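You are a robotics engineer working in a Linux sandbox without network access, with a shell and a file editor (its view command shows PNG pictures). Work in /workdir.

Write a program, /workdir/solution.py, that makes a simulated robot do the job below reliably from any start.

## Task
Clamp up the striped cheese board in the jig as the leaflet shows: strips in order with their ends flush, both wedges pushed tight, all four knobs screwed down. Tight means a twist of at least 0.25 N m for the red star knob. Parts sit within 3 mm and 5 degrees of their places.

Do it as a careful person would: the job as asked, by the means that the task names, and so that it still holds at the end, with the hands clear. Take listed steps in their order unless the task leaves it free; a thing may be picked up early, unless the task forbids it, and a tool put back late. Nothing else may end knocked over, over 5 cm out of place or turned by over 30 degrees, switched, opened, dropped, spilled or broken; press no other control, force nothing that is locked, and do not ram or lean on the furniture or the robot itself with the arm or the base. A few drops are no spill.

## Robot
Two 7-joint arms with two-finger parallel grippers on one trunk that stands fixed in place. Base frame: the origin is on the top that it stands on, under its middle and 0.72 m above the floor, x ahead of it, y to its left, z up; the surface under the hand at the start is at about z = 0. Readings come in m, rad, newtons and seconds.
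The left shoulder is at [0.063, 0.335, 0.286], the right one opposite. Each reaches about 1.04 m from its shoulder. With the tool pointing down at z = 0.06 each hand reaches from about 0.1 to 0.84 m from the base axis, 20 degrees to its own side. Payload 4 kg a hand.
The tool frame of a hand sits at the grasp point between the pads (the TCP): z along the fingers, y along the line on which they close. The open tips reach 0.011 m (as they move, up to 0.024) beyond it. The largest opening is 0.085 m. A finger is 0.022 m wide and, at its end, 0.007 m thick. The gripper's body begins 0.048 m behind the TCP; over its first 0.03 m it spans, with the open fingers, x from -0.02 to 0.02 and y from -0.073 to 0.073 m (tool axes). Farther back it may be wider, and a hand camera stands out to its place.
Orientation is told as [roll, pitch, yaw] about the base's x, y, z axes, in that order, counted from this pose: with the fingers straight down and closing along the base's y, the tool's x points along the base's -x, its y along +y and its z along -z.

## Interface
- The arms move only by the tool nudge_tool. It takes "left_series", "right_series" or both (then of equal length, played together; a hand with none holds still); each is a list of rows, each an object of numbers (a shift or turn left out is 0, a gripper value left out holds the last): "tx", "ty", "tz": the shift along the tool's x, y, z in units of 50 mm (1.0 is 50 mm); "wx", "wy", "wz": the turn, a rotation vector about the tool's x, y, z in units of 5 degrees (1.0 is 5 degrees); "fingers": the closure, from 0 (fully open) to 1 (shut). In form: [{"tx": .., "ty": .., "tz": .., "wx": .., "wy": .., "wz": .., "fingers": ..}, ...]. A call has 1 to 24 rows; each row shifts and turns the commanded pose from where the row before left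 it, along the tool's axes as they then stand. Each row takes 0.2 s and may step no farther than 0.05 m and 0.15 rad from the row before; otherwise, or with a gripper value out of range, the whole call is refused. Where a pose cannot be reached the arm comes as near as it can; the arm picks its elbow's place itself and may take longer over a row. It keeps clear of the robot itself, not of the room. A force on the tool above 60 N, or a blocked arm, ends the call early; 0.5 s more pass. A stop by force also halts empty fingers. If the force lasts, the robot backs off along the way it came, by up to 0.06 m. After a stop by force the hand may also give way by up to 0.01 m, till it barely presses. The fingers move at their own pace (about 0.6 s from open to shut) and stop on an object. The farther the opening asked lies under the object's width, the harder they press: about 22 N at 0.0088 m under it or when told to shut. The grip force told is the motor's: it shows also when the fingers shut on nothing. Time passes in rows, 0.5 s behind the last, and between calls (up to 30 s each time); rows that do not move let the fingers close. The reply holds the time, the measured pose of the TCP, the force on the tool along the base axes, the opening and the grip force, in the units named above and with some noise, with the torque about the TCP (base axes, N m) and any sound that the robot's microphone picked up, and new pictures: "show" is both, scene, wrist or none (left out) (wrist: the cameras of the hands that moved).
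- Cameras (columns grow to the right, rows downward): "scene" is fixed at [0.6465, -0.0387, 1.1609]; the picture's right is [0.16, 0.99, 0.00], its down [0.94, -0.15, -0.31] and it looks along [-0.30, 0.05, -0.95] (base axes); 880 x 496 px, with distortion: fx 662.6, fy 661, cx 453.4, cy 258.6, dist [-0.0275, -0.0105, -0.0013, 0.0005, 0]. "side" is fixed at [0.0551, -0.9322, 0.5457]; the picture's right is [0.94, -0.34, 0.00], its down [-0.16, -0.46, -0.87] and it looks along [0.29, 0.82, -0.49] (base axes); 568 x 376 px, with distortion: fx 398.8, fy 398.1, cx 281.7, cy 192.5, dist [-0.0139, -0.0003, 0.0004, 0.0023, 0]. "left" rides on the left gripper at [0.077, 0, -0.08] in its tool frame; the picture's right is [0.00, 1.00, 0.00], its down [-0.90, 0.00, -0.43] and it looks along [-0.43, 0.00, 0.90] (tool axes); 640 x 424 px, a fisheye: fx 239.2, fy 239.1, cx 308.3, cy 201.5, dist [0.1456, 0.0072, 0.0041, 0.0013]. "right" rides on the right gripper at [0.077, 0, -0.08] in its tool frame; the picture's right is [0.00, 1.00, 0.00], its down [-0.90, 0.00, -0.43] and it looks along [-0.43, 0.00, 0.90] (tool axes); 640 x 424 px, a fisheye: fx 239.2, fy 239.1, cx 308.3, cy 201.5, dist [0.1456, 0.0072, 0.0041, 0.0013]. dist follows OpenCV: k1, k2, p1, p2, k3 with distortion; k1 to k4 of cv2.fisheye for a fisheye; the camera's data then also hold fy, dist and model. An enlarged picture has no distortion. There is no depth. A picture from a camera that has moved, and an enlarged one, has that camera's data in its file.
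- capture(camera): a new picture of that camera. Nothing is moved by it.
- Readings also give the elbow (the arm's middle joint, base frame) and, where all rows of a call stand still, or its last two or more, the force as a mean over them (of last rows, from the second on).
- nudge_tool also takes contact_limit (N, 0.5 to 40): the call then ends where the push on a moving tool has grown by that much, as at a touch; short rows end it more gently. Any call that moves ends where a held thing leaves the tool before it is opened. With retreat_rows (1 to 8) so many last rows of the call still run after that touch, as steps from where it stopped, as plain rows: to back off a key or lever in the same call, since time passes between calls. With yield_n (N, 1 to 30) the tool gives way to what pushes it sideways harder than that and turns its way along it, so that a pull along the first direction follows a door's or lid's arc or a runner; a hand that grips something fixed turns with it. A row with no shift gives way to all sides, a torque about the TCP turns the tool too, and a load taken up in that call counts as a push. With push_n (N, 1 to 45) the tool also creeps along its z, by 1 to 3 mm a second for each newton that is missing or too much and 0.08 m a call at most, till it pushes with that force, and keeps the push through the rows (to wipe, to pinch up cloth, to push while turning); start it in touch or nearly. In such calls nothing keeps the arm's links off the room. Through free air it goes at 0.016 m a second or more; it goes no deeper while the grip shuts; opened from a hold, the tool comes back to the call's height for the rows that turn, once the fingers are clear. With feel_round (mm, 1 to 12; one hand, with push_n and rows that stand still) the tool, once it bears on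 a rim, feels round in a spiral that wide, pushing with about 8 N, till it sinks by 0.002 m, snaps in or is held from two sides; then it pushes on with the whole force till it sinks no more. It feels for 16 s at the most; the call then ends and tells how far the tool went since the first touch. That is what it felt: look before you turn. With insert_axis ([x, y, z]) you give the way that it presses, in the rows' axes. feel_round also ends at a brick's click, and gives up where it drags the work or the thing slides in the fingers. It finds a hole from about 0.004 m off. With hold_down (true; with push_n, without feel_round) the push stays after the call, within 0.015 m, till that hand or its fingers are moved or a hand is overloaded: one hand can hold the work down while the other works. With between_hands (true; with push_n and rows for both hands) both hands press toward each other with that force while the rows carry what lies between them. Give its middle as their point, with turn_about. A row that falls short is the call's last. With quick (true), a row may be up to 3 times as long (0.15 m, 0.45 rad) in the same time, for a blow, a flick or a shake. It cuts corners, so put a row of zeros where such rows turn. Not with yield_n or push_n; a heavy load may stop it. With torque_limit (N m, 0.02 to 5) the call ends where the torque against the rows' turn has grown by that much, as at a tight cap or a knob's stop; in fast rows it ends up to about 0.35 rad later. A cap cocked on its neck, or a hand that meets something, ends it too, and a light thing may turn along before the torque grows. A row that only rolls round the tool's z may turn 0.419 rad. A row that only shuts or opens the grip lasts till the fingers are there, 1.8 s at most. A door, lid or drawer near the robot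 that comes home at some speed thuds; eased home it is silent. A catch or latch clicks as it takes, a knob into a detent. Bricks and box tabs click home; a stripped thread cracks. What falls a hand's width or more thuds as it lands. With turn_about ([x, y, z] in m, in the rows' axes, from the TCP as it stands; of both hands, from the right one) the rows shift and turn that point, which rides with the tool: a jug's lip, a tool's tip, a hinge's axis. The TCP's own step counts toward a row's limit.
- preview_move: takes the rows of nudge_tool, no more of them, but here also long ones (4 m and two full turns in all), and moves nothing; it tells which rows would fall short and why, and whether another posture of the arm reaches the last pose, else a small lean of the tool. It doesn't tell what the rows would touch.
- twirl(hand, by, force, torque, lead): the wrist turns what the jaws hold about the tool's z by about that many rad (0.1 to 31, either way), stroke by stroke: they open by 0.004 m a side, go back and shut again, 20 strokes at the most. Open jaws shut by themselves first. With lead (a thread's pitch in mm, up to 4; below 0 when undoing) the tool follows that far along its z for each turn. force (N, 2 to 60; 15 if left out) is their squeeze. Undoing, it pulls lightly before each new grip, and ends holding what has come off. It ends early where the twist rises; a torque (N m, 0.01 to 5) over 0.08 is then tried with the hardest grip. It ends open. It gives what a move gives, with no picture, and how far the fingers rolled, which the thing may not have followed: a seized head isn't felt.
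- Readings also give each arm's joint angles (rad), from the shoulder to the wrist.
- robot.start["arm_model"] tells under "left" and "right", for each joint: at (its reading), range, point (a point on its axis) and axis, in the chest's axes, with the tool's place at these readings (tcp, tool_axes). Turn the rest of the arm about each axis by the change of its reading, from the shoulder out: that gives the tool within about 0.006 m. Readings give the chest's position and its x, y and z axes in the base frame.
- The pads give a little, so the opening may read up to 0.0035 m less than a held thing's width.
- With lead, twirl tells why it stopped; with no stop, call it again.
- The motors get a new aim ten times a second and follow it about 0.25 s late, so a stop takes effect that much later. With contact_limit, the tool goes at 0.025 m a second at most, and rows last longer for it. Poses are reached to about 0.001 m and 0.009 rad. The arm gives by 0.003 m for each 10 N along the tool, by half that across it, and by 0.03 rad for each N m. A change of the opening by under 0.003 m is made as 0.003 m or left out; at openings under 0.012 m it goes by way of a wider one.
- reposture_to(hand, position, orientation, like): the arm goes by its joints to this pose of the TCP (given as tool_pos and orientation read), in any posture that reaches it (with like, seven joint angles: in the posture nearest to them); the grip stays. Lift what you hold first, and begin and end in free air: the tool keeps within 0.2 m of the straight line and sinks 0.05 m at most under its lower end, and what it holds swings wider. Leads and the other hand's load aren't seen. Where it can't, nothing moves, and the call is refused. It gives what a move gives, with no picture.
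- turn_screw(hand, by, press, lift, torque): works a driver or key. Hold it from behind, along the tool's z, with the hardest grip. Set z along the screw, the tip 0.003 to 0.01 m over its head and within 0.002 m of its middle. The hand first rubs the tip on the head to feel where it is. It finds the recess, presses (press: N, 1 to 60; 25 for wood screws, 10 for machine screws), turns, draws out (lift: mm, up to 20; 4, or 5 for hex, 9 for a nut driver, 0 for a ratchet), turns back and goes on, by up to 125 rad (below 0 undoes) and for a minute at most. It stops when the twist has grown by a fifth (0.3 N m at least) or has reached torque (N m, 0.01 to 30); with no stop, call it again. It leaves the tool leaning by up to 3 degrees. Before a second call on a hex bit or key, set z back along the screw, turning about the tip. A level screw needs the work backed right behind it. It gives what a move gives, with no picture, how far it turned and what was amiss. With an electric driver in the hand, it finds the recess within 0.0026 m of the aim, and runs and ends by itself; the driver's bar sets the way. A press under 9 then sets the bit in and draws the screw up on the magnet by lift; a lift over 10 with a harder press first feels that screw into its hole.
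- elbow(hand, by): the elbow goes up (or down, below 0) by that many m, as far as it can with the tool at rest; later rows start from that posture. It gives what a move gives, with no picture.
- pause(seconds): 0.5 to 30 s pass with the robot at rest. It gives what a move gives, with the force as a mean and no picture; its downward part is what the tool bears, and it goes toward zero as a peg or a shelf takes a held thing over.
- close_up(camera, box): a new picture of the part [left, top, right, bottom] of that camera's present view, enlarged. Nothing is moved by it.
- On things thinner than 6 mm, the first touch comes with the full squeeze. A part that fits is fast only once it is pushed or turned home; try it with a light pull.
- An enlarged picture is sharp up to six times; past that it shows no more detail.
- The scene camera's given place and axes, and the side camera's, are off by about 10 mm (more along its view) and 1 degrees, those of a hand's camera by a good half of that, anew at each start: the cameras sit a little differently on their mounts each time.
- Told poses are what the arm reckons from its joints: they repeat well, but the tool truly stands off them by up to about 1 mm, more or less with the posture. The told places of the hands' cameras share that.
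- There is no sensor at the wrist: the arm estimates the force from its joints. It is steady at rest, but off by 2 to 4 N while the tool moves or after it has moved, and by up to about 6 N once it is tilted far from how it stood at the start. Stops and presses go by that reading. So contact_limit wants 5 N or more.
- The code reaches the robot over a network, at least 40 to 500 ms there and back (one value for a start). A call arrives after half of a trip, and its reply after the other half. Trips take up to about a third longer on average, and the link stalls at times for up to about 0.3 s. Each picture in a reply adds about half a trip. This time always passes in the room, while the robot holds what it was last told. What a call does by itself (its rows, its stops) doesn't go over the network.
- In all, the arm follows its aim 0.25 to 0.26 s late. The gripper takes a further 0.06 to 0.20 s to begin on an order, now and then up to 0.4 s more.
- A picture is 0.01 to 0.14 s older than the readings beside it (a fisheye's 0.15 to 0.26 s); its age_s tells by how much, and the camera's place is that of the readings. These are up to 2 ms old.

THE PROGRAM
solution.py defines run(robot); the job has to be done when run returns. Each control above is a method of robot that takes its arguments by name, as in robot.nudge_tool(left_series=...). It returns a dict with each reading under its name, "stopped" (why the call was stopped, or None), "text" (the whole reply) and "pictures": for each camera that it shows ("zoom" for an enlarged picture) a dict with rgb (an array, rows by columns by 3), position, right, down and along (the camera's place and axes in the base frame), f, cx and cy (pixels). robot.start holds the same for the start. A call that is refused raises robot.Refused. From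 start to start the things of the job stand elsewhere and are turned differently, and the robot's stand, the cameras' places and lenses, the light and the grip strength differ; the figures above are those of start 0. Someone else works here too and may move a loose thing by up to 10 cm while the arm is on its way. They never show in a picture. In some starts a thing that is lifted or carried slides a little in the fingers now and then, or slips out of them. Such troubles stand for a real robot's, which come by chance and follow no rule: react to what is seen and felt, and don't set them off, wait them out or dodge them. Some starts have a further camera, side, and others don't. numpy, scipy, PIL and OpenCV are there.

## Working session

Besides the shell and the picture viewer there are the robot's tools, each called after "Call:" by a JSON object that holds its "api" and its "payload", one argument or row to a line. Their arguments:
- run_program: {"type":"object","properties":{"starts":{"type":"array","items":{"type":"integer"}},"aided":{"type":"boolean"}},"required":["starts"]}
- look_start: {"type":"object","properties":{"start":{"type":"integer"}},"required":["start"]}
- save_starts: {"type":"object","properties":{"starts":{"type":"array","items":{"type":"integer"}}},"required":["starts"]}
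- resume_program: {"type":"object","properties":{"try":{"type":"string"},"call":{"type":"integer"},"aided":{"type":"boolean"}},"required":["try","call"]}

Start 0 reads:
time_s: 0.0
left_tool_pos: [0.4787, 0.4052, 0.3329]
left_orientation: [0.002, -0.002, 0.0]
left_contact_force: [0.0, 0.0, 0.0]
left_ft_torque: [0.0, 0.0, 0.0]
left_gripper_width: 0.0853
left_gripper_force: 0.0
left_joint angles: [0.571, 0.405, 1.127, 1.477, -0.365, 1.489, -2.587]
left_elbow: [0.209, 0.2452, 0.6699]
right_tool_pos: [0.3739, -0.0389, 0.3239]
right_orientation: [0.0, 0.0, 0.0]
right_contact_force: [0.0, 0.0, 0.0]
right_ft_torque: [0.0, 0.0, 0.0]
right_gripper_width: 0.0853
right_gripper_force: 0.1
right_joint angles: [0.665, 0.291, -0.11, 1.461, 0.031, 1.393, 2.367]
right_elbow: [0.1581, -0.2601, 0.6889]
chest position: [0.0, 0.0, 0.2856]
chest axes: [[1.0, 0.0, 0.0], [0.0, 1.0, 0.0], [0.0, 0.0, 1.0]]
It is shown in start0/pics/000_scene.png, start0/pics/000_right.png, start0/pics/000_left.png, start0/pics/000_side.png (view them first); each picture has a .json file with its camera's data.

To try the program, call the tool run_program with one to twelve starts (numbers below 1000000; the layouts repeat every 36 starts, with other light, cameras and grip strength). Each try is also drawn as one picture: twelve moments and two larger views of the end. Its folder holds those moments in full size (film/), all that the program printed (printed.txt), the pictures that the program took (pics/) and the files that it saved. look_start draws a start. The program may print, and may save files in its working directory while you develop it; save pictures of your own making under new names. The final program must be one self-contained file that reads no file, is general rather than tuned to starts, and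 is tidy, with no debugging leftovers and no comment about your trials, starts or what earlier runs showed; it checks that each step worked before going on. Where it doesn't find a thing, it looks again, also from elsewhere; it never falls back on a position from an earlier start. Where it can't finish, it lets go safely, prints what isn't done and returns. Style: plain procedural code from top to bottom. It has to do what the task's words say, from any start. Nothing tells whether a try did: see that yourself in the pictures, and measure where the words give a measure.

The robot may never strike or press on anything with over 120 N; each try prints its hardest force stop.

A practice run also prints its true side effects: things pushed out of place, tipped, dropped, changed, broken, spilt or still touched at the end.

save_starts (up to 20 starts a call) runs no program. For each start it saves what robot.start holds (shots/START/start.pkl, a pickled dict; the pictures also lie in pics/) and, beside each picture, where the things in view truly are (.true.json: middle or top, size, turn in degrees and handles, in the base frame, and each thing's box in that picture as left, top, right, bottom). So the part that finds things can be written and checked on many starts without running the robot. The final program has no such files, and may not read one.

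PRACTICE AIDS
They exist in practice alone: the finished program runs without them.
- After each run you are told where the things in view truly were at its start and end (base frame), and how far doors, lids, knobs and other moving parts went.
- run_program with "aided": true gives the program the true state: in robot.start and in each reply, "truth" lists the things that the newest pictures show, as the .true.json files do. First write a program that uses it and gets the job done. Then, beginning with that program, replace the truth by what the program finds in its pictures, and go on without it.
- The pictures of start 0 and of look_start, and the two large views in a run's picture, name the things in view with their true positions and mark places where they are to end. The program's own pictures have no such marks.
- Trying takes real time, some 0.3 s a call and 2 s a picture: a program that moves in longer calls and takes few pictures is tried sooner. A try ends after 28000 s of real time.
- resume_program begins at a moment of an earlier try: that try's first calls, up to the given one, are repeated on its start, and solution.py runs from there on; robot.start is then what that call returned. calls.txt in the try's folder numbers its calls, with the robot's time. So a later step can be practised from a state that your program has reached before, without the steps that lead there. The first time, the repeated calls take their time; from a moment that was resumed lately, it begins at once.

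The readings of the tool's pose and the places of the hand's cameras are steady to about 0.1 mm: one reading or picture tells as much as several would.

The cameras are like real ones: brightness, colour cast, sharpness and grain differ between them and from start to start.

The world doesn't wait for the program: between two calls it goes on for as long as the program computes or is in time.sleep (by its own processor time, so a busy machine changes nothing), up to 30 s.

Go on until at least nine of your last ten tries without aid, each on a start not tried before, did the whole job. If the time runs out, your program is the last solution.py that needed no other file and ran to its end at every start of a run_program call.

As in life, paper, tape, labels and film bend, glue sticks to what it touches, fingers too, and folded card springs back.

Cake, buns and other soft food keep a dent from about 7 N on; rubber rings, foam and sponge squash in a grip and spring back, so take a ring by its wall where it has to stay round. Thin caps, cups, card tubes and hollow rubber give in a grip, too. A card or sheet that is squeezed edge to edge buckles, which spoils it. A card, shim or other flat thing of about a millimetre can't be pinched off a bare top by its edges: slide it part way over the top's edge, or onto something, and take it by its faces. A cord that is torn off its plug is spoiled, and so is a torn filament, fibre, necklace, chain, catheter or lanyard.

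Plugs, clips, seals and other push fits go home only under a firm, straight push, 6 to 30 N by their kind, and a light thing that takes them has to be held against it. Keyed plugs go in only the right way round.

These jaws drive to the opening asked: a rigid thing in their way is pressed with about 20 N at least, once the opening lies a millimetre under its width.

```bash
cd /workdir; ls -laR . | head -100; nproc; free -g; python3 -c "import numpy, scipy, cv2, PIL; print(numpy.__version__, scipy.__version__, cv2.__version__, PIL.__version__)"; python3 --version
```

```text
.:
total 16
drwxr-xr-x  4 agent agent 4096 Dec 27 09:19 .
drwxr-xr-x 22 root  root  4096 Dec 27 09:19 ..
drwxr-xr-x  2 agent agent 4096 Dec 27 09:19 pics
drwxr-xr-x  3 agent agent 4096 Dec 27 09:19 start0

./pics:
total 8
drwxr-xr-x 2 agent agent 4096 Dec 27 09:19 .
drwxr-xr-x 4 agent agent 4096 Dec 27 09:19 ..

./start0:
total 12
drwxr-xr-x 3 agent agent 4096 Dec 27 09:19 .
drwxr-xr-x 4 agent agent 4096 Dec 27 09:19 ..
drwxr-xr-x 2 agent agent 4096 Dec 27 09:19 pics

./start0/pics:
total 1776
drwxr-xr-x 2 agent agent   4096 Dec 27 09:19 .
drwxr-xr-x 3 agent agent   4096 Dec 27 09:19 ..
-rw-r--r-- 1 agent agent    265 Jan  1  1970 000_left.json
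-rw-r--r-- 1 agent agent 423389 Jan  1  1970 000_left.png
-rw-r--r-- 1 agent agent    270 Jan  1  1970 000_right.json
-rw-r--r-- 1 agent agent 404695 Jan  1  1970 000_right.png
-rw-r--r-- 1 agent agent    277 Jan  1  1970 000_scene.json
-rw-r--r-- 1 agent agent 586157 Jan  1  1970 000_scene.png
-rw-r--r-- 1 agent agent    275 Jan  1  1970 000_side.json
-rw-r--r-- 1 agent agent 370629 Jan  1  1970 000_side.png
2
               total        used        free      shared  buff/cache   available
Mem:               3           0           3           0           0           3
Swap:              0           0           0
2.3.5 1.16.1 4.12.0 12.3.0
Python 3.13.15
```

View /workdir/start0/pics/000_scene.png

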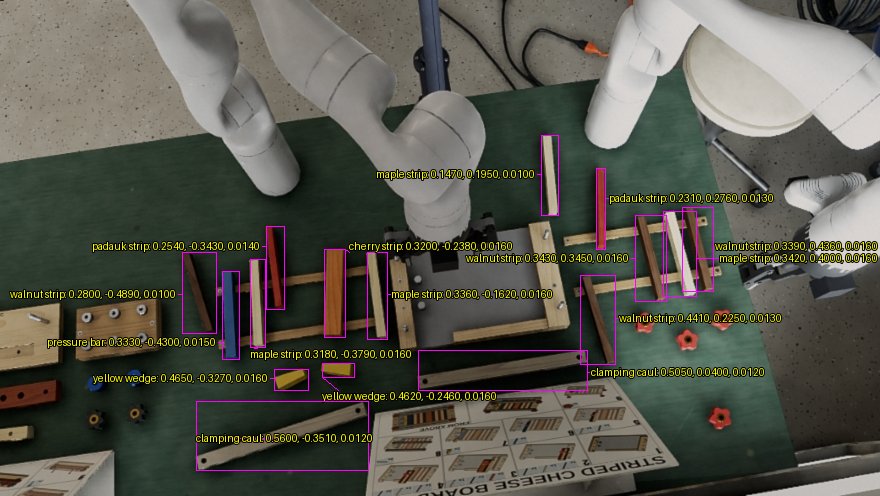

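View /workdir/start0/pics/000_right.png

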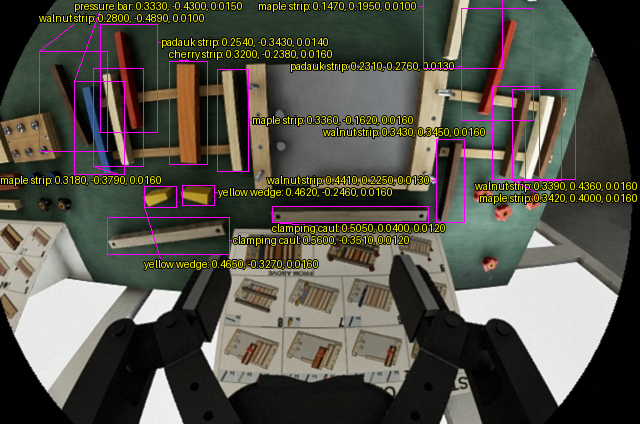

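View /workdir/start0/pics/000_left.png

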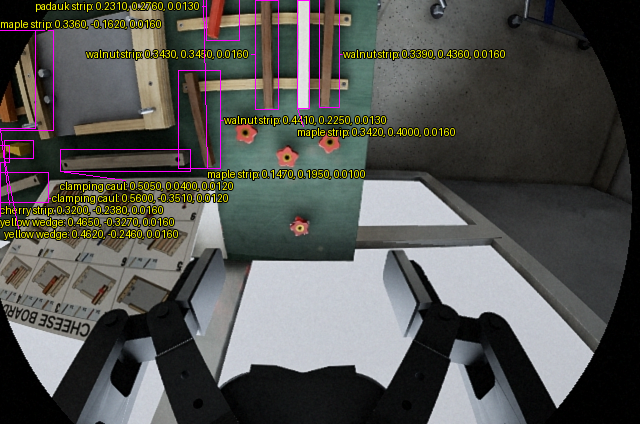

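View /workdir/start0/pics/000_side.png

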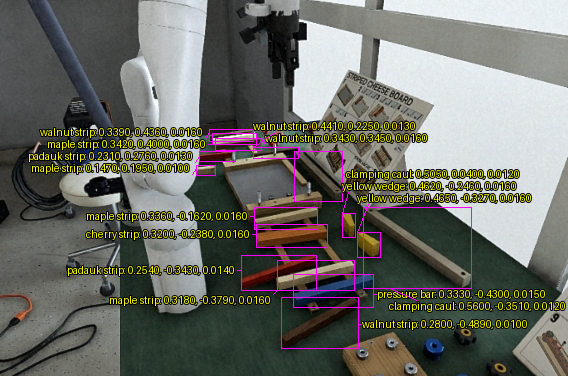

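Call:
{"api": "save_starts", "payload": {
  "starts": [0,1,2,3,4,5,6,7,8,9,10,11,12,13,14,15,16,17,18,19]
}}

```text
shots/0: start.pkl, pics/000_scene.true.json, pics/000_right.true.json, pics/000_left.true.json, pics/000_side.true.json
shots/1: start.pkl, pics/000_scene.true.json, pics/000_right.true.json, pics/000_left.true.json, pics/000_side.true.json
shots/2: start.pkl, pics/000_scene.true.json, pics/000_right.true.json, pics/000_left.true.json, pics/000_side.true.json
shots/3: start.pkl, pics/000_scene.true.json, pics/000_right.true.json, pics/000_left.true.json, pics/000_side.true.json
shots/4: start.pkl, pics/000_scene.true.json, pics/000_right.true.json, pics/000_left.true.json, pics/000_side.true.json
shots/5: start.pkl, pics/000_scene.true.json, pics/000_right.true.json, pics/000_left.true.json, pics/000_side.true.json
shots/6: start.pkl, pics/000_scene.true.json, pics/000_right.true.json, pics/000_left.true.json, pics/000_side.true.json
shots/7: start.pkl, pics/000_scene.true.json, pics/000_right.true.json, pics/000_left.true.json, pics/000_side.true.json
shots/8: start.pkl, pics/000_scene.true.json, pics/000_right.true.json, pics/000_left.true.json, pics/000_side.true.json
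shots/9: start.pkl, pics/000_scene.true.json, pics/000_right.true.json, pics/000_left.true.json, pics/000_side.true.json
shots/10: start.pkl, pics/000_scene.true.json, pics/000_right.true.json, pics/000_left.true.json, pics/000_side.true.json
shots/11: start.pkl, pics/000_scene.true.json, pics/000_right.true.json, pics/000_left.true.json, pics/000_side.true.json
shots/12: start.pkl, pics/000_scene.true.json, pics/000_right.true.json, pics/000_left.true.json, pics/000_side.true.json
shots/13: start.pkl, pics/000_scene.true.json, pics/000_right.true.json, pics/000_left.true.json, pics/000_side.true.json
shots/14: start.pkl, pics/000_scene.true.json, pics/000_right.true.json, pics/000_left.true.json, pics/000_side.true.json
shots/15: start.pkl, pics/000_scene.true.json, pics/000_right.true.json, pics/000_left.true.json, pics/000_side.true.json
shots/16: start.pkl, pics/000_scene.true.json, pics/000_right.true.json, pics/000_left.true.json, pics/000_side.true.json
shots/17: start.pkl, pics/000_scene.true.json, pics/000_right.true.json, pics/000_left.true.json, pics/000_side.true.json
shots/18: start.pkl, pics/000_scene.true.json, pics/000_right.true.json, pics/000_left.true.json, pics/000_side.true.json
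shots/19: start.pkl, pics/000_scene.true.json, pics/000_right.true.json, pics/000_left.true.json, pics/000_side.true.json
```

```bash
cd /workdir; cat start0/pics/*.json; ls -R shots | head -40
```

```text
{"position": [0.4021, 0.4045, 0.4129], "right": [-0.0, 1.0, 0.0007], "down": [0.9023, -0.0003, 0.431], "along": [0.431, 0.0006, -0.9023], "f": 239.2, "cx": 308.3, "cy": 201.5, "fy": 239.1, "dist": [0.1456, 0.0072, 0.0041, 0.0013], "model": "fisheye", "age_s": 0.23}{"position": [0.296, -0.0384, 0.4037], "right": [-0.0011, 1.0, 0.0002], "down": [0.9028, 0.0009, 0.4301], "along": [0.4301, 0.0005, -0.9028], "f": 239.2, "cx": 308.3, "cy": 201.5, "fy": 239.1, "dist": [0.1456, 0.0072, 0.0041, 0.0013], "model": "fisheye", "age_s": 0.232}{"position": [0.6465, -0.0387, 1.1609], "right": [0.1566, 0.9877, 0.0], "down": [0.9405, -0.1492, -0.3053], "along": [-0.3015, 0.0478, -0.9523], "f": 662.6, "cx": 453.4, "cy": 258.6, "fy": 661.0, "dist": [-0.0275, -0.0105, -0.0013, 0.0005, 0], "model": "radial", "age_s": 0.04}{"position": [0.0551, -0.9322, 0.5457], "right": [0.942, -0.3357, 0.0], "down": [-0.1638, -0.4597, -0.8728], "along": [0.293, 0.8222, -0.488], "f": 398.8, "cx": 281.7, "cy": 192.5, "fy": 398.1, "dist": [-0.0139, -0.0003, 0.0004, 0.0023, 0], "model": "radial", "age_s": 0.049}shots:
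0
1
10
11
12
13
14
15
16
17
18
19
2
3
4
5
6
7
8
9

shots/0:
pics
start.pkl

shots/0/pics:
000_left.json
000_left.png
000_left.true.json
000_right.json
000_right.png
000_right.true.json
000_scene.json
000_scene.png
000_scene.true.json
000_side.json
000_side.png
000_side.true.json
```

```bash
cd /workdir; cat shots/0/pics/000_scene.true.json; echo; python3 -c "
import pickle
d=pickle.load(open('shots/0/start.pkl','rb'))
for k,v in d.items():
    if k=='pictures':
        for c,p in v.items(): print(c,{a:(b if a!='rgb' else b.shape) for a,b in p.items()})
    else: print(k,':',v)
"
```

```text
{"time_s": 0.0, "things": [{"name": "walnut strip", "centre": [0.343, 0.345, 0.016], "size": [0.014, 0.16, 0.019], "yaw": -90.0, "tilt": 0, "foot_top_z": [0.006, 0.025], "box": [635, 215, 666, 301]}, {"name": "maple strip", "centre": [0.336, -0.162, 0.016], "size": [0.016, 0.16, 0.019], "yaw": -89.0, "tilt": 0, "foot_top_z": [0.006, 0.025], "box": [367, 252, 387, 339]}, {"name": "padauk strip", "centre": [0.231, 0.276, 0.013], "size": [0.012, 0.16, 0.019], "yaw": -102.0, "tilt": 3, "foot_top_z": [0.0, 0.027], "box": [596, 168, 605, 249]}, {"name": "maple strip", "centre": [0.318, -0.379, 0.016], "size": [0.016, 0.16, 0.019], "yaw": -91.0, "tilt": 0, "foot_top_z": [0.006, 0.025], "box": [250, 259, 265, 347]}, {"name": "walnut strip", "centre": [0.339, 0.436, 0.016], "size": [0.014, 0.16, 0.019], "yaw": -91.0, "tilt": 0, "foot_top_z": [0.006, 0.025], "box": [682, 207, 713, 291]}, {"name": "cherry strip", "centre": [0.32, -0.238, 0.016], "size": [0.03, 0.16, 0.019], "yaw": -97.0, "tilt": 0, "foot_top_z": [0.006, 0.025], "box": [324, 249, 345, 337]}, {"name": "walnut strip", "centre": [0.441, 0.225, 0.013], "size": [0.014, 0.16, 0.019], "yaw": 95.0, "tilt": 3, "foot_top_z": [0.0, 0.026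], "box": [580, 275, 615, 364]}, {"name": "maple strip", "centre": [0.342, 0.4, 0.016], "size": [0.016, 0.16, 0.019], "yaw": -90.0, "tilt": 0, "foot_top_z": [0.006, 0.025], "box": [663, 211, 696, 296]}, {"name": "padauk strip", "centre": [0.254, -0.343, 0.014], "size": [0.012, 0.16, 0.019], "yaw": -86.0, "tilt": 3, "foot_top_z": [0.0, 0.029], "box": [266, 226, 284, 309]}, {"name": "maple strip", "centre": [0.147, 0.195, 0.01], "size": [0.016, 0.16, 0.019], "yaw": -97.0, "tilt": 0, "foot_top_z": [0.0, 0.019], "box": [541, 135, 558, 215]}, {"name": "walnut strip", "centre": [0.28, -0.489, 0.01], "size": [0.014, 0.16, 0.019], "yaw": 104.0, "tilt": 0, "foot_top_z": [0.0, 0.019], "box": [182, 252, 216, 333]}, {"name": "pressure bar", "centre": [0.333, -0.43, 0.015], "size": [0.018, 0.16, 0.018], "yaw": -90.0, "tilt": 0, "foot_top_z": [0.006, 0.024], "box": [222, 271, 239, 359]}, {"name": "yellow wedge", "centre": [0.465, -0.327, 0.016], "size": [0.021, 0.05, 0.032], "yaw": 14.0, "tilt": 0, "foot_top_z": [0.0, 0.032], "box": [274, 369, 308, 390]}, {"name": "clamping caul", "centre": [0.505, 0.04, 0.012], "size": [0.296, 0.022, 0.024], "yaw": -90.0, "tilt": 0, "foot_top_z": [0.0, 0.024], "box": [418, 350, 587, 390]}, {"name": "yellow wedge", "centre": [0.462, -0.246, 0.016], "size": [0.021, 0.05, 0.032], "yaw": 168.0, "tilt": 0, "foot_top_z": [0.0, 0.032], "box": [322, 363, 354, 377]}, {"name": "clamping caul", "centre": [0.56, -0.351, 0.012], "size": [0.296, 0.022, 0.024], "yaw": -80.0, "tilt": 0, "foot_top_z": [0.0, 0.024], "box": [196, 401, 368, 470]}]}
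stopped : None
text : time_s: 0.0
left_tool_pos: [0.4787, 0.4052, 0.3329]
left_orientation: [0.002, -0.002, 0.0]
left_contact_force: [0.0, 0.0, 0.0]
left_ft_torque: [0.0, 0.0, 0.0]
left_gripper_width: 0.0853
left_gripper_force: 0.0
left_joint angles: [0.571, 0.405, 1.127, 1.477, -0.365, 1.489, -2.587]
left_elbow: [0.209, 0.2452, 0.6699]
right_tool_pos: [0.3739, -0.0389, 0.3239]
right_orientation: [0.0, 0.0, 0.0]
right_contact_force: [0.0, 0.0, 0.0]
right_ft_torque: [0.0, 0.0, 0.0]
right_gripper_width: 0.0853
right_gripper_force: 0.1
right_joint angles: [0.665, 0.291, -0.11, 1.461, 0.031, 1.393, 2.367]
right_elbow: [0.1581, -0.2601, 0.6889]
chest position: [0.0, 0.0, 0.2856]
chest axes: [[1.0, 0.0, 0.0], [0.0, 1.0, 0.0], [0.0, 0.0, 1.0]]
time_s : 0.0
left_tool_pos : [0.4787, 0.4052, 0.3329]
left_orientation : [0.002, -0.002, 0.0]
left_contact_force : [0.0, 0.0, 0.0]
left_ft_torque : [0.0, 0.0, 0.0]
left_gripper_width : 0.0853
left_gripper_force : 0.0
left_joint angles : [0.571, 0.405, 1.127, 1.477, -0.365, 1.489, -2.587]
left_elbow : [0.209, 0.2452, 0.6699]
right_tool_pos : [0.3739, -0.0389, 0.3239]
right_orientation : [0.0, 0.0, 0.0]
right_contact_force : [0.0, 0.0, 0.0]
right_ft_torque : [0.0, 0.0, 0.0]
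right_gripper_width : 0.0853
right_gripper_force : 0.1
right_joint angles : [0.665, 0.291, -0.11, 1.461, 0.031, 1.393, 2.367]
right_elbow : [0.1581, -0.2601, 0.6889]
chest position : [0.0, 0.0, 0.2856]
chest axes : [[1.0, 0.0, 0.0], [0.0, 1.0, 0.0], [0.0, 0.0, 1.0]]
scene {'position': array([ 0.6465, -0.0387,  1.1609]), 'right': array([0.1566, 0.9877, 0.    ]), 'down': array([ 0.9405, -0.1492, -0.3053]), 'along': array([-0.3015,  0.0478, -0.9523]), 'f': 662.6, 'cx': 453.4, 'cy': 258.6, 'fy': 661.0, 'dist': array([-0.0275, -0.0105, -0.0013,  0.0005,  0.    ]), 'model': 'radial', 'age_s': 0.04, 'rgb': (496, 880, 3)}
right {'position': array([ 0.296 , -0.0384,  0.4037]), 'right': array([-1.1e-03,  1.0e+00,  2.0e-04]), 'down': array([9.028e-01, 9.000e-04, 4.301e-01]), 'along': array([ 4.301e-01,  5.000e-04, -9.028e-01]), 'f': 239.2, 'cx': 308.3, 'cy': 201.5, 'fy': 239.1, 'dist': array([0.1456, 0.0072, 0.0041, 0.0013]), 'model': 'fisheye', 'age_s': 0.232, 'rgb': (424, 640, 3)}
left {'position': array([0.4021, 0.4045, 0.4129]), 'right': array([-0.e+00,  1.e+00,  7.e-04]), 'down': array([ 9.023e-01, -3.000e-04,  4.310e-01]), 'along': array([ 4.310e-01,  6.000e-04, -9.023e-01]), 'f': 239.2, 'cx': 308.3, 'cy': 201.5, 'fy': 239.1, 'dist': array([0.1456, 0.0072, 0.0041, 0.0013]), 'model': 'fisheye', 'age_s': 0.23, 'rgb': (424, 640, 3)}
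side {'position': array([ 0.0551, -0.9322,  0.5457]), 'right': array([ 0.942 , -0.3357,  0.    ]), 'down': array([-0.1638, -0.4597, -0.8728]), 'along': array([ 0.293 ,  0.8222, -0.488 ]), 'f': 398.8, 'cx': 281.7, 'cy': 192.5, 'fy': 398.1, 'dist': array([-0.0139, -0.0003,  0.0004,  0.0023,  0.    ]), 'model': 'radial', 'age_s': 0.049, 'rgb': (376, 568, 3)}
arm_model : {'left': {'at': [0.57037, 0.40509, 1.12766, 1.47602, -0.36495, 1.48807, -2.58605], 'range': [[-3.05433, 3.05433], [-2.19911, 2.19911], [-3.05433, 3.05433], [0.03491, 2.53073], [-3.05433, 3.05433], [-2.04204, 2.04204], [-3.05433, 3.05433]], 'point': [[0.06, 0.33, -0.1283], [0.0629, 0.3345, 0.0], [0.1361, 0.2951, 0.1934], [0.2089, 0.2452, 0.3845], [0.3885, 0.3495, 0.3652], [0.4783, 0.4049, 0.3566], [0.4785, 0.4049, 0.1892]], 'axis': [[0.0, 0.0, -1.0], [0.54, 0.8417, 0.0], [0.3317, -0.2128, 0.9191], [-0.4673, 0.8092, 0.356], [0.8472, 0.525, -0.0814], [-0.5267, 0.85, 0.0003], [0.0009, 0.0009, -1.0]], 'slides': [False, False, False, False, False, False, False], 'tcp': [0.4787, 0.405, 0.0471], 'tool_axes': [[-1.0, 0.0008, -0.0009], [0.0008, 1.0, 0.0009], [0.0009, 0.0009, -1.0]]}, 'right': {'at': [0.66445, 0.29077, -0.10996, 1.46049, 0.03159, 1.39225, 2.36649], 'range': [[-3.05433, 3.05433], [-2.19911, 2.19911], [-3.05433, 3.05433], [0.03491, 2.53073], [-3.05433, 3.05433], [-2.04204, 2.04204], [-3.05433, 3.05433]], 'point': [[0.06, -0.33, -0.1283], [0.0633, -0.3342, 0.0], [0.1147, -0.3021, 0.2016], [0.1578, -0.2603, 0.4033], [0.2998, -0.1121, 0.3665], [0.3741, -0.039, 0.3477], [0.374, -0.0389, 0.1802]], 'axis': [[0.0, 0.0, 1.0], [-0.6166, 0.7873, 0.0], [-0.2257, -0.1768, -0.958], [-0.6956, 0.7178, 0.0314], [-0.7028, -0.6889, 0.1777], [-0.7, 0.7142, 0.0004], [0.0003, -0.0003, 1.0]], 'slides': [False, False, False, False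, False, False, False], 'tcp': [0.3739, -0.0388, 0.0382], 'tool_axes': [[-1.0, -0.0002, 0.0003], [-0.0002, 1.0, 0.0003], [-0.0003, 0.0003, -1.0]]}}
```

Call:
{"api": "save_starts", "payload": {
  "starts": [20,21,22,23,24,25,26,27,28,29,30,31,32,33,34,35]
}}

```text
shots/20: start.pkl, pics/000_scene.true.json, pics/000_right.true.json, pics/000_left.true.json, pics/000_side.true.json
shots/21: start.pkl, pics/000_scene.true.json, pics/000_right.true.json, pics/000_left.true.json, pics/000_side.true.json
shots/22: start.pkl, pics/000_scene.true.json, pics/000_right.true.json, pics/000_left.true.json, pics/000_side.true.json
shots/23: start.pkl, pics/000_scene.true.json, pics/000_right.true.json, pics/000_left.true.json, pics/000_side.true.json
shots/24: start.pkl, pics/000_scene.true.json, pics/000_right.true.json, pics/000_left.true.json, pics/000_side.true.json
shots/25: start.pkl, pics/000_scene.true.json, pics/000_right.true.json, pics/000_left.true.json, pics/000_side.true.json
shots/26: start.pkl, pics/000_scene.true.json, pics/000_right.true.json, pics/000_left.true.json, pics/000_side.true.json
shots/27: start.pkl, pics/000_scene.true.json, pics/000_right.true.json, pics/000_left.true.json, pics/000_side.true.json
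shots/28: start.pkl, pics/000_scene.true.json, pics/000_right.true.json, pics/000_left.true.json, pics/000_side.true.json
shots/29: start.pkl, pics/000_scene.true.json, pics/000_right.true.json, pics/000_left.true.json, pics/000_side.true.json
shots/30: start.pkl, pics/000_scene.true.json, pics/000_right.true.json, pics/000_left.true.json, pics/000_side.true.json
shots/31: start.pkl, pics/000_scene.true.json, pics/000_right.true.json, pics/000_left.true.json, pics/000_side.true.json
shots/32: start.pkl, pics/000_scene.true.json, pics/000_right.true.json, pics/000_left.true.json, pics/000_side.true.json
shots/33: start.pkl, pics/000_scene.true.json, pics/000_right.true.json, pics/000_left.true.json, pics/000_side.true.json
shots/34: start.pkl, pics/000_scene.true.json, pics/000_right.true.json, pics/000_left.true.json, pics/000_side.true.json
shots/35: start.pkl, pics/000_scene.true.json, pics/000_right.true.json, pics/000_left.true.json, pics/000_side.true.json
```

```bash
cd /workdir; mkdir -p v; cat > mont.py <<'E'
import sys
from PIL import Image, ImageDraw
def mont(files,out,cols=2,scale=1.0,labels=None):
    ims=[Image.open(f).convert('RGB') if isinstance(f,str) else Image.fromarray(f) for f in files]
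    ims=[i.resize((int(i.width*scale),int(i.height*scale)),Image.LANCZOS) if scale!=1 else i for i in ims]
    w=max(i.width for i in ims);h=max(i.height for i in ims)
    rows=(len(ims)+cols-1)//cols
    M=Image.new('RGB',(w*cols,h*rows))
    for k,i in enumerate(ims):
        M.paste(i,((k%cols)*w,(k//cols)*h))
        t=labels[k] if labels else (files[k] if isinstance(files[k],str) else str(k))
        ImageDraw.Draw(M).text(((k%cols)*w+3,(k//cols)*h+3),str(t)[-40:],fill=(255,255,0))
    M.save(out)
if __name__=='__main__':
    mont(sys.argv[4:],sys.argv[1],int(sys.argv[2]),float(sys.argv[3]))
E
python3 mont.py v/a.png 2 1 shots/{0,1,2,3,4,5}/pics/000_scene.png
python3 mont.py v/b.png 2 1 shots/{6,7,8,9,10,11}/pics/000_scene.png
cat > solution.py <<'E'
def run(robot):
    robot.close_up(camera="scene", box=[360,370,690,496])
    robot.close_up(camera="scene", box=[370,200,600,360])
    robot.close_up(camera="right", box=[210,220,470,400])
    robot.close_up(camera="side", box=[300,60,450,210])
    robot.close_up(camera="side", box=[210,130,340,230])
E
```

```text
(no output)
```

View /workdir/v/a.png

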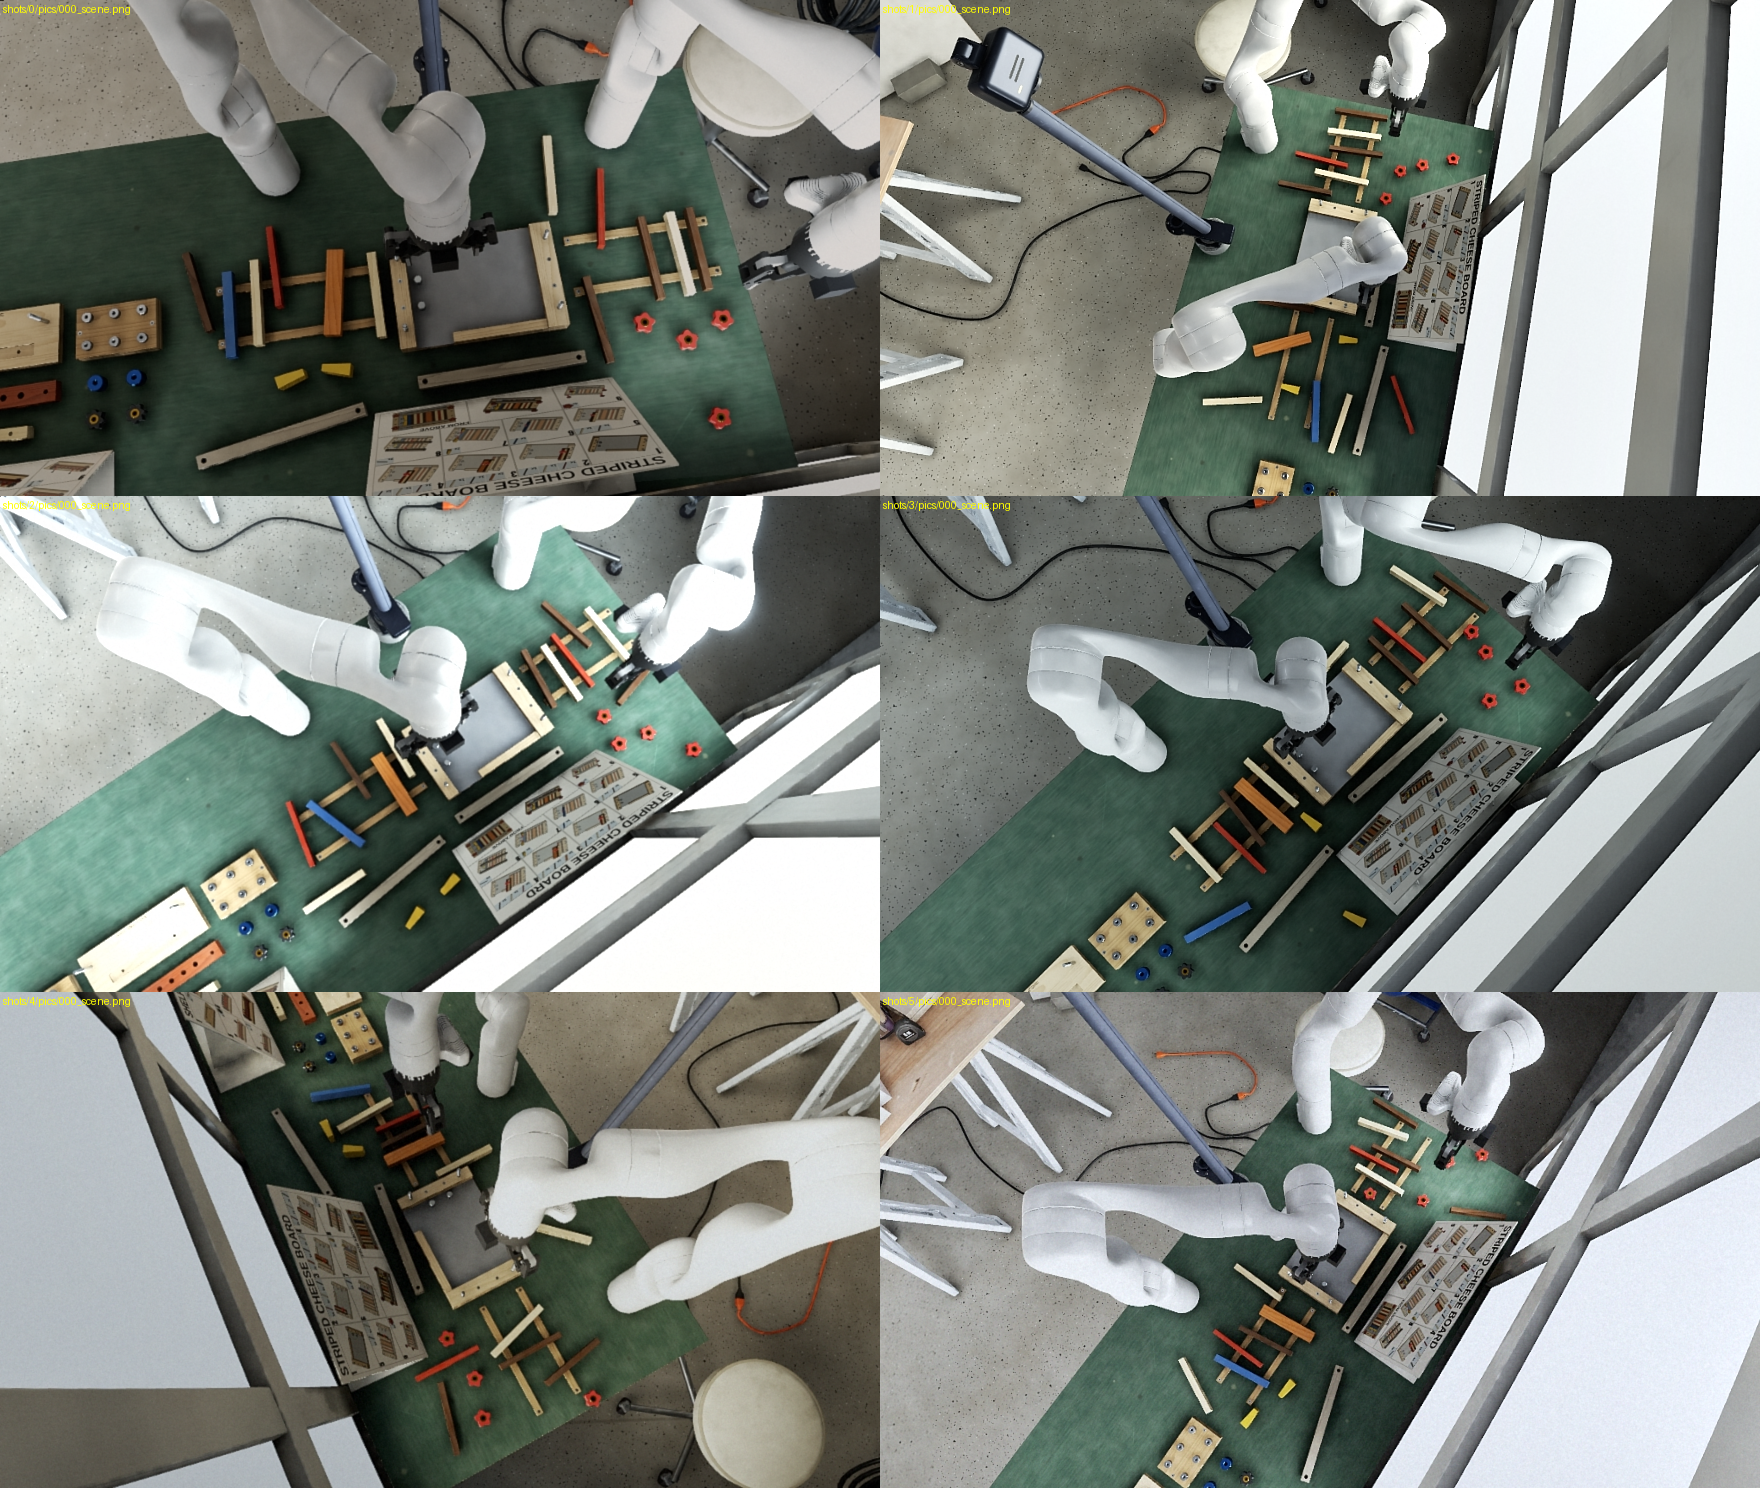

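Call:
{"api": "run_program", "payload": {
  "starts": [0],
  "aided": true
}}

```text
start 0: the program ran to its end; ended at 1 s after 5 calls; force stops 0; side effects: none; picture: runs/003_start0/film.png
truly, at the start (base frame, m): walnut strip middle [0.343, 0.345, 0.016], turned -90.0 degrees; maple strip middle [0.336, -0.162, 0.016], turned -89.0 degrees; padauk strip middle [0.231, 0.276, 0.013], turned -102.0 degrees; maple strip middle [0.318, -0.379, 0.016], turned -91.0 degrees; walnut strip middle [0.339, 0.436, 0.016], turned -91.0 degrees; cherry strip middle [0.32, -0.238, 0.016], turned -97.0 degrees; walnut strip middle [0.441, 0.225, 0.013], turned 95.0 degrees; maple strip middle [0.342, 0.4, 0.016], turned -90.0 degrees; padauk strip middle [0.254, -0.343, 0.014], turned -86.0 degrees; maple strip middle [0.147, 0.195, 0.01], turned -97.0 degrees; walnut strip middle [0.28, -0.489, 0.01], turned 104.0 degrees; pressure bar middle [0.333, -0.43, 0.015], turned -90.0 degrees; yellow wedge middle [0.465, -0.327, 0.016], turned 14.0 degrees; clamping caul middle [0.505, 0.04, 0.012], turned -90.0 degrees; yellow wedge middle [0.462, -0.246, 0.016], turned 168.0 degrees; clamping caul middle [0.56, -0.351, 0.012], turned -80.0 degrees
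truly, at the end (base frame, m): walnut strip middle [0.343, 0.345, 0.016], turned -90.0 degrees; maple strip middle [0.336, -0.162, 0.016], turned -89.0 degrees; padauk strip middle [0.231, 0.276, 0.013], turned -102.0 degrees; maple strip middle [0.318, -0.379, 0.016], turned -91.0 degrees; walnut strip middle [0.339, 0.436, 0.016], turned -91.0 degrees; cherry strip middle [0.32, -0.238, 0.016], turned -97.0 degrees; walnut strip middle [0.441, 0.225, 0.013], turned 95.0 degrees; maple strip middle [0.342, 0.4, 0.016], turned -90.0 degrees; padauk strip middle [0.254, -0.343, 0.014], turned -86.0 degrees; maple strip middle [0.147, 0.195, 0.01], turned -97.0 degrees; walnut strip middle [0.28, -0.489, 0.01], turned 104.0 degrees; pressure bar middle [0.333, -0.43, 0.015], turned -90.0 degrees; yellow wedge middle [0.465, -0.327, 0.016], turned 14.0 degrees; clamping caul middle [0.505, 0.04, 0.012], turned -90.0 degrees; yellow wedge middle [0.462, -0.246, 0.016], turned 168.0 degrees; clamping caul middle [0.56, -0.351, 0.012], turned -80.0 degrees
```

```bash
cd /workdir; ls -R runs; cat runs/003_start0/calls.txt; cat runs/003_start0/pics/*zoom*.json | head -30
```

```text
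runs:
003_start0

runs/003_start0:
calls.txt
film
film.png
pics
printed.txt
solution.py

runs/003_start0/film:
00_0s.png
01_0s.png
02_0s.png
03_0s.png
04_0s.png
05_0s.png
06_1s.png
07_1s.png
08_1s.png
09_1s.png
10_1s.png
11_1s.png

runs/003_start0/pics:
000_left.json
000_left.png
000_right.json
000_right.png
000_scene.json
000_scene.png
000_side.json
000_side.png
001_zoom.json
001_zoom.png
002_zoom.json
002_zoom.png
003_zoom.json
003_zoom.png
004_zoom.json
004_zoom.png
005_zoom.json
005_zoom.png
1 0.1 s close_up
2 0.2 s close_up
3 0.3 s close_up
4 0.5 s close_up
5 0.6 s close_up
{"position": [0.6465, -0.0387, 1.1609], "right": [0.1566, 0.9877, 0.0], "down": [0.9405, -0.1492, -0.3053], "along": [-0.3015, 0.0478, -0.9523], "f": 1753.6, "cx": 248.6, "cy": -202.4, "age_s": 0.04}{"position": [0.6465, -0.0387, 1.1609], "right": [0.1566, 0.9877, 0.0], "down": [0.9405, -0.1492, -0.3053], "along": [-0.3015, 0.0478, -0.9523], "f": 2051.3, "cx": 341.8, "cy": 181.7, "age_s": 0.027}{"position": [0.2959, -0.0384, 0.4037], "right": [-0.0014, 1.0, 0.0001], "down": [0.903, 0.0012, 0.4298], "along": [0.4298, 0.0006, -0.903], "f": 471.5, "cx": 231.6, "cy": 50.7, "age_s": 0.24}{"position": [0.0551, -0.9322, 0.5457], "right": [0.942, -0.3357, 0.0], "down": [-0.1638, -0.4597, -0.8728], "along": [0.293, 0.8222, -0.488], "f": 996.8, "cx": 50.6, "cy": 332.6, "age_s": 0.054}{"position": [0.0551, -0.9322, 0.5457], "right": [0.942, -0.3357, 0.0], "down": [-0.1638, -0.4597, -0.8728], "along": [0.293, 0.8222, -0.488], "f": 1496.4, "cx": 309.5, "cy": 235.4, "age_s": 0.031}
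```

View /workdir/runs/003_start0/film.png

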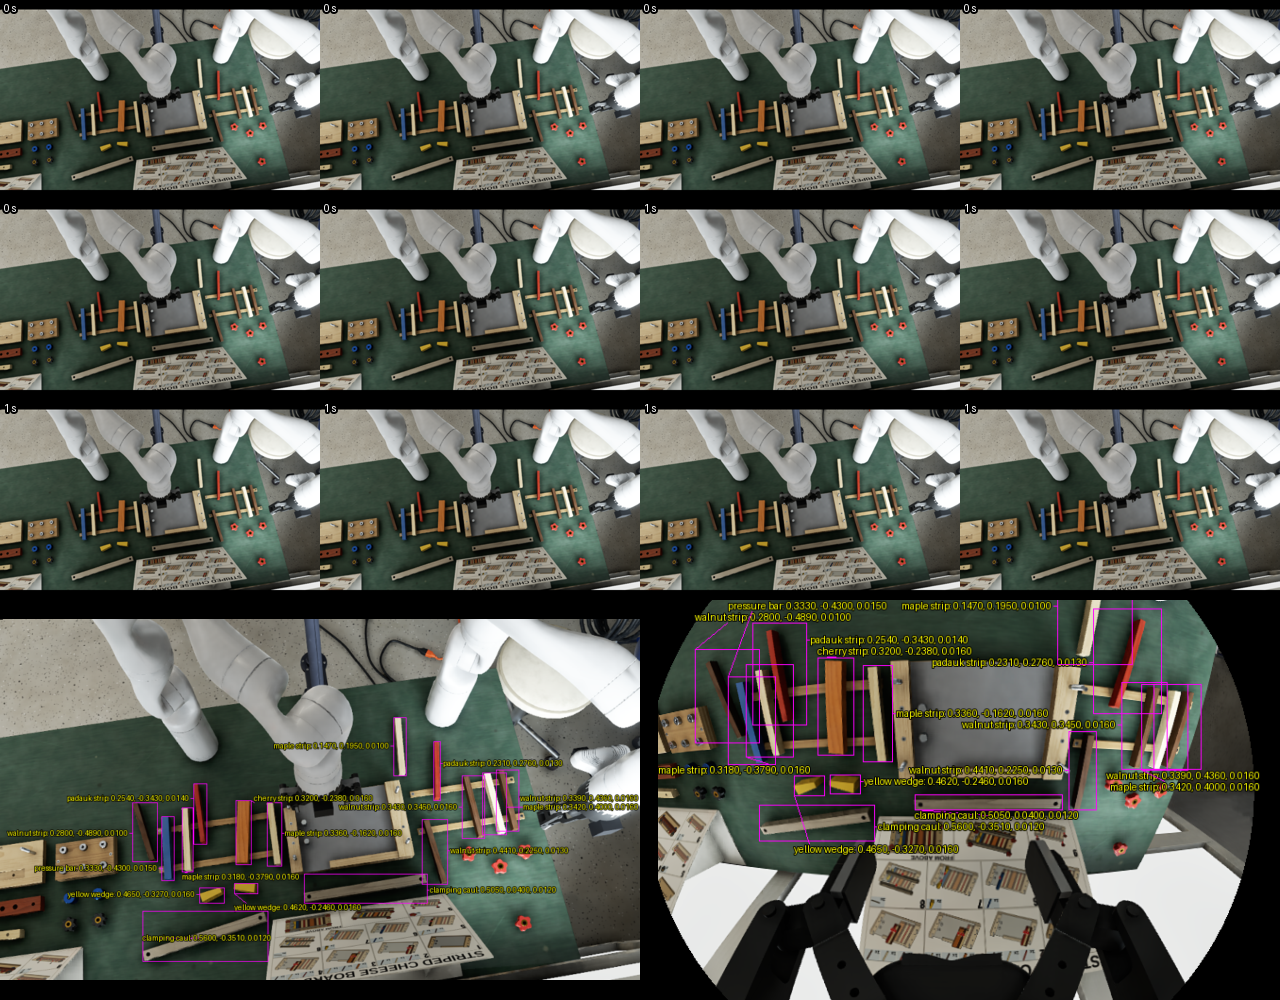

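```bash
cd /workdir; python3 mont.py v/a.png 2 1 runs/003_start0/pics/00{1,2,3,4,5}_zoom.png; python3 -c "
from PIL import Image
for i in range(1,6): print(Image.open(f'runs/003_start0/pics/00{i}_zoom.png').size)"
```

```text
(880, 497)
(880, 497)
(640, 640)
(568, 377)
(568, 377)
```

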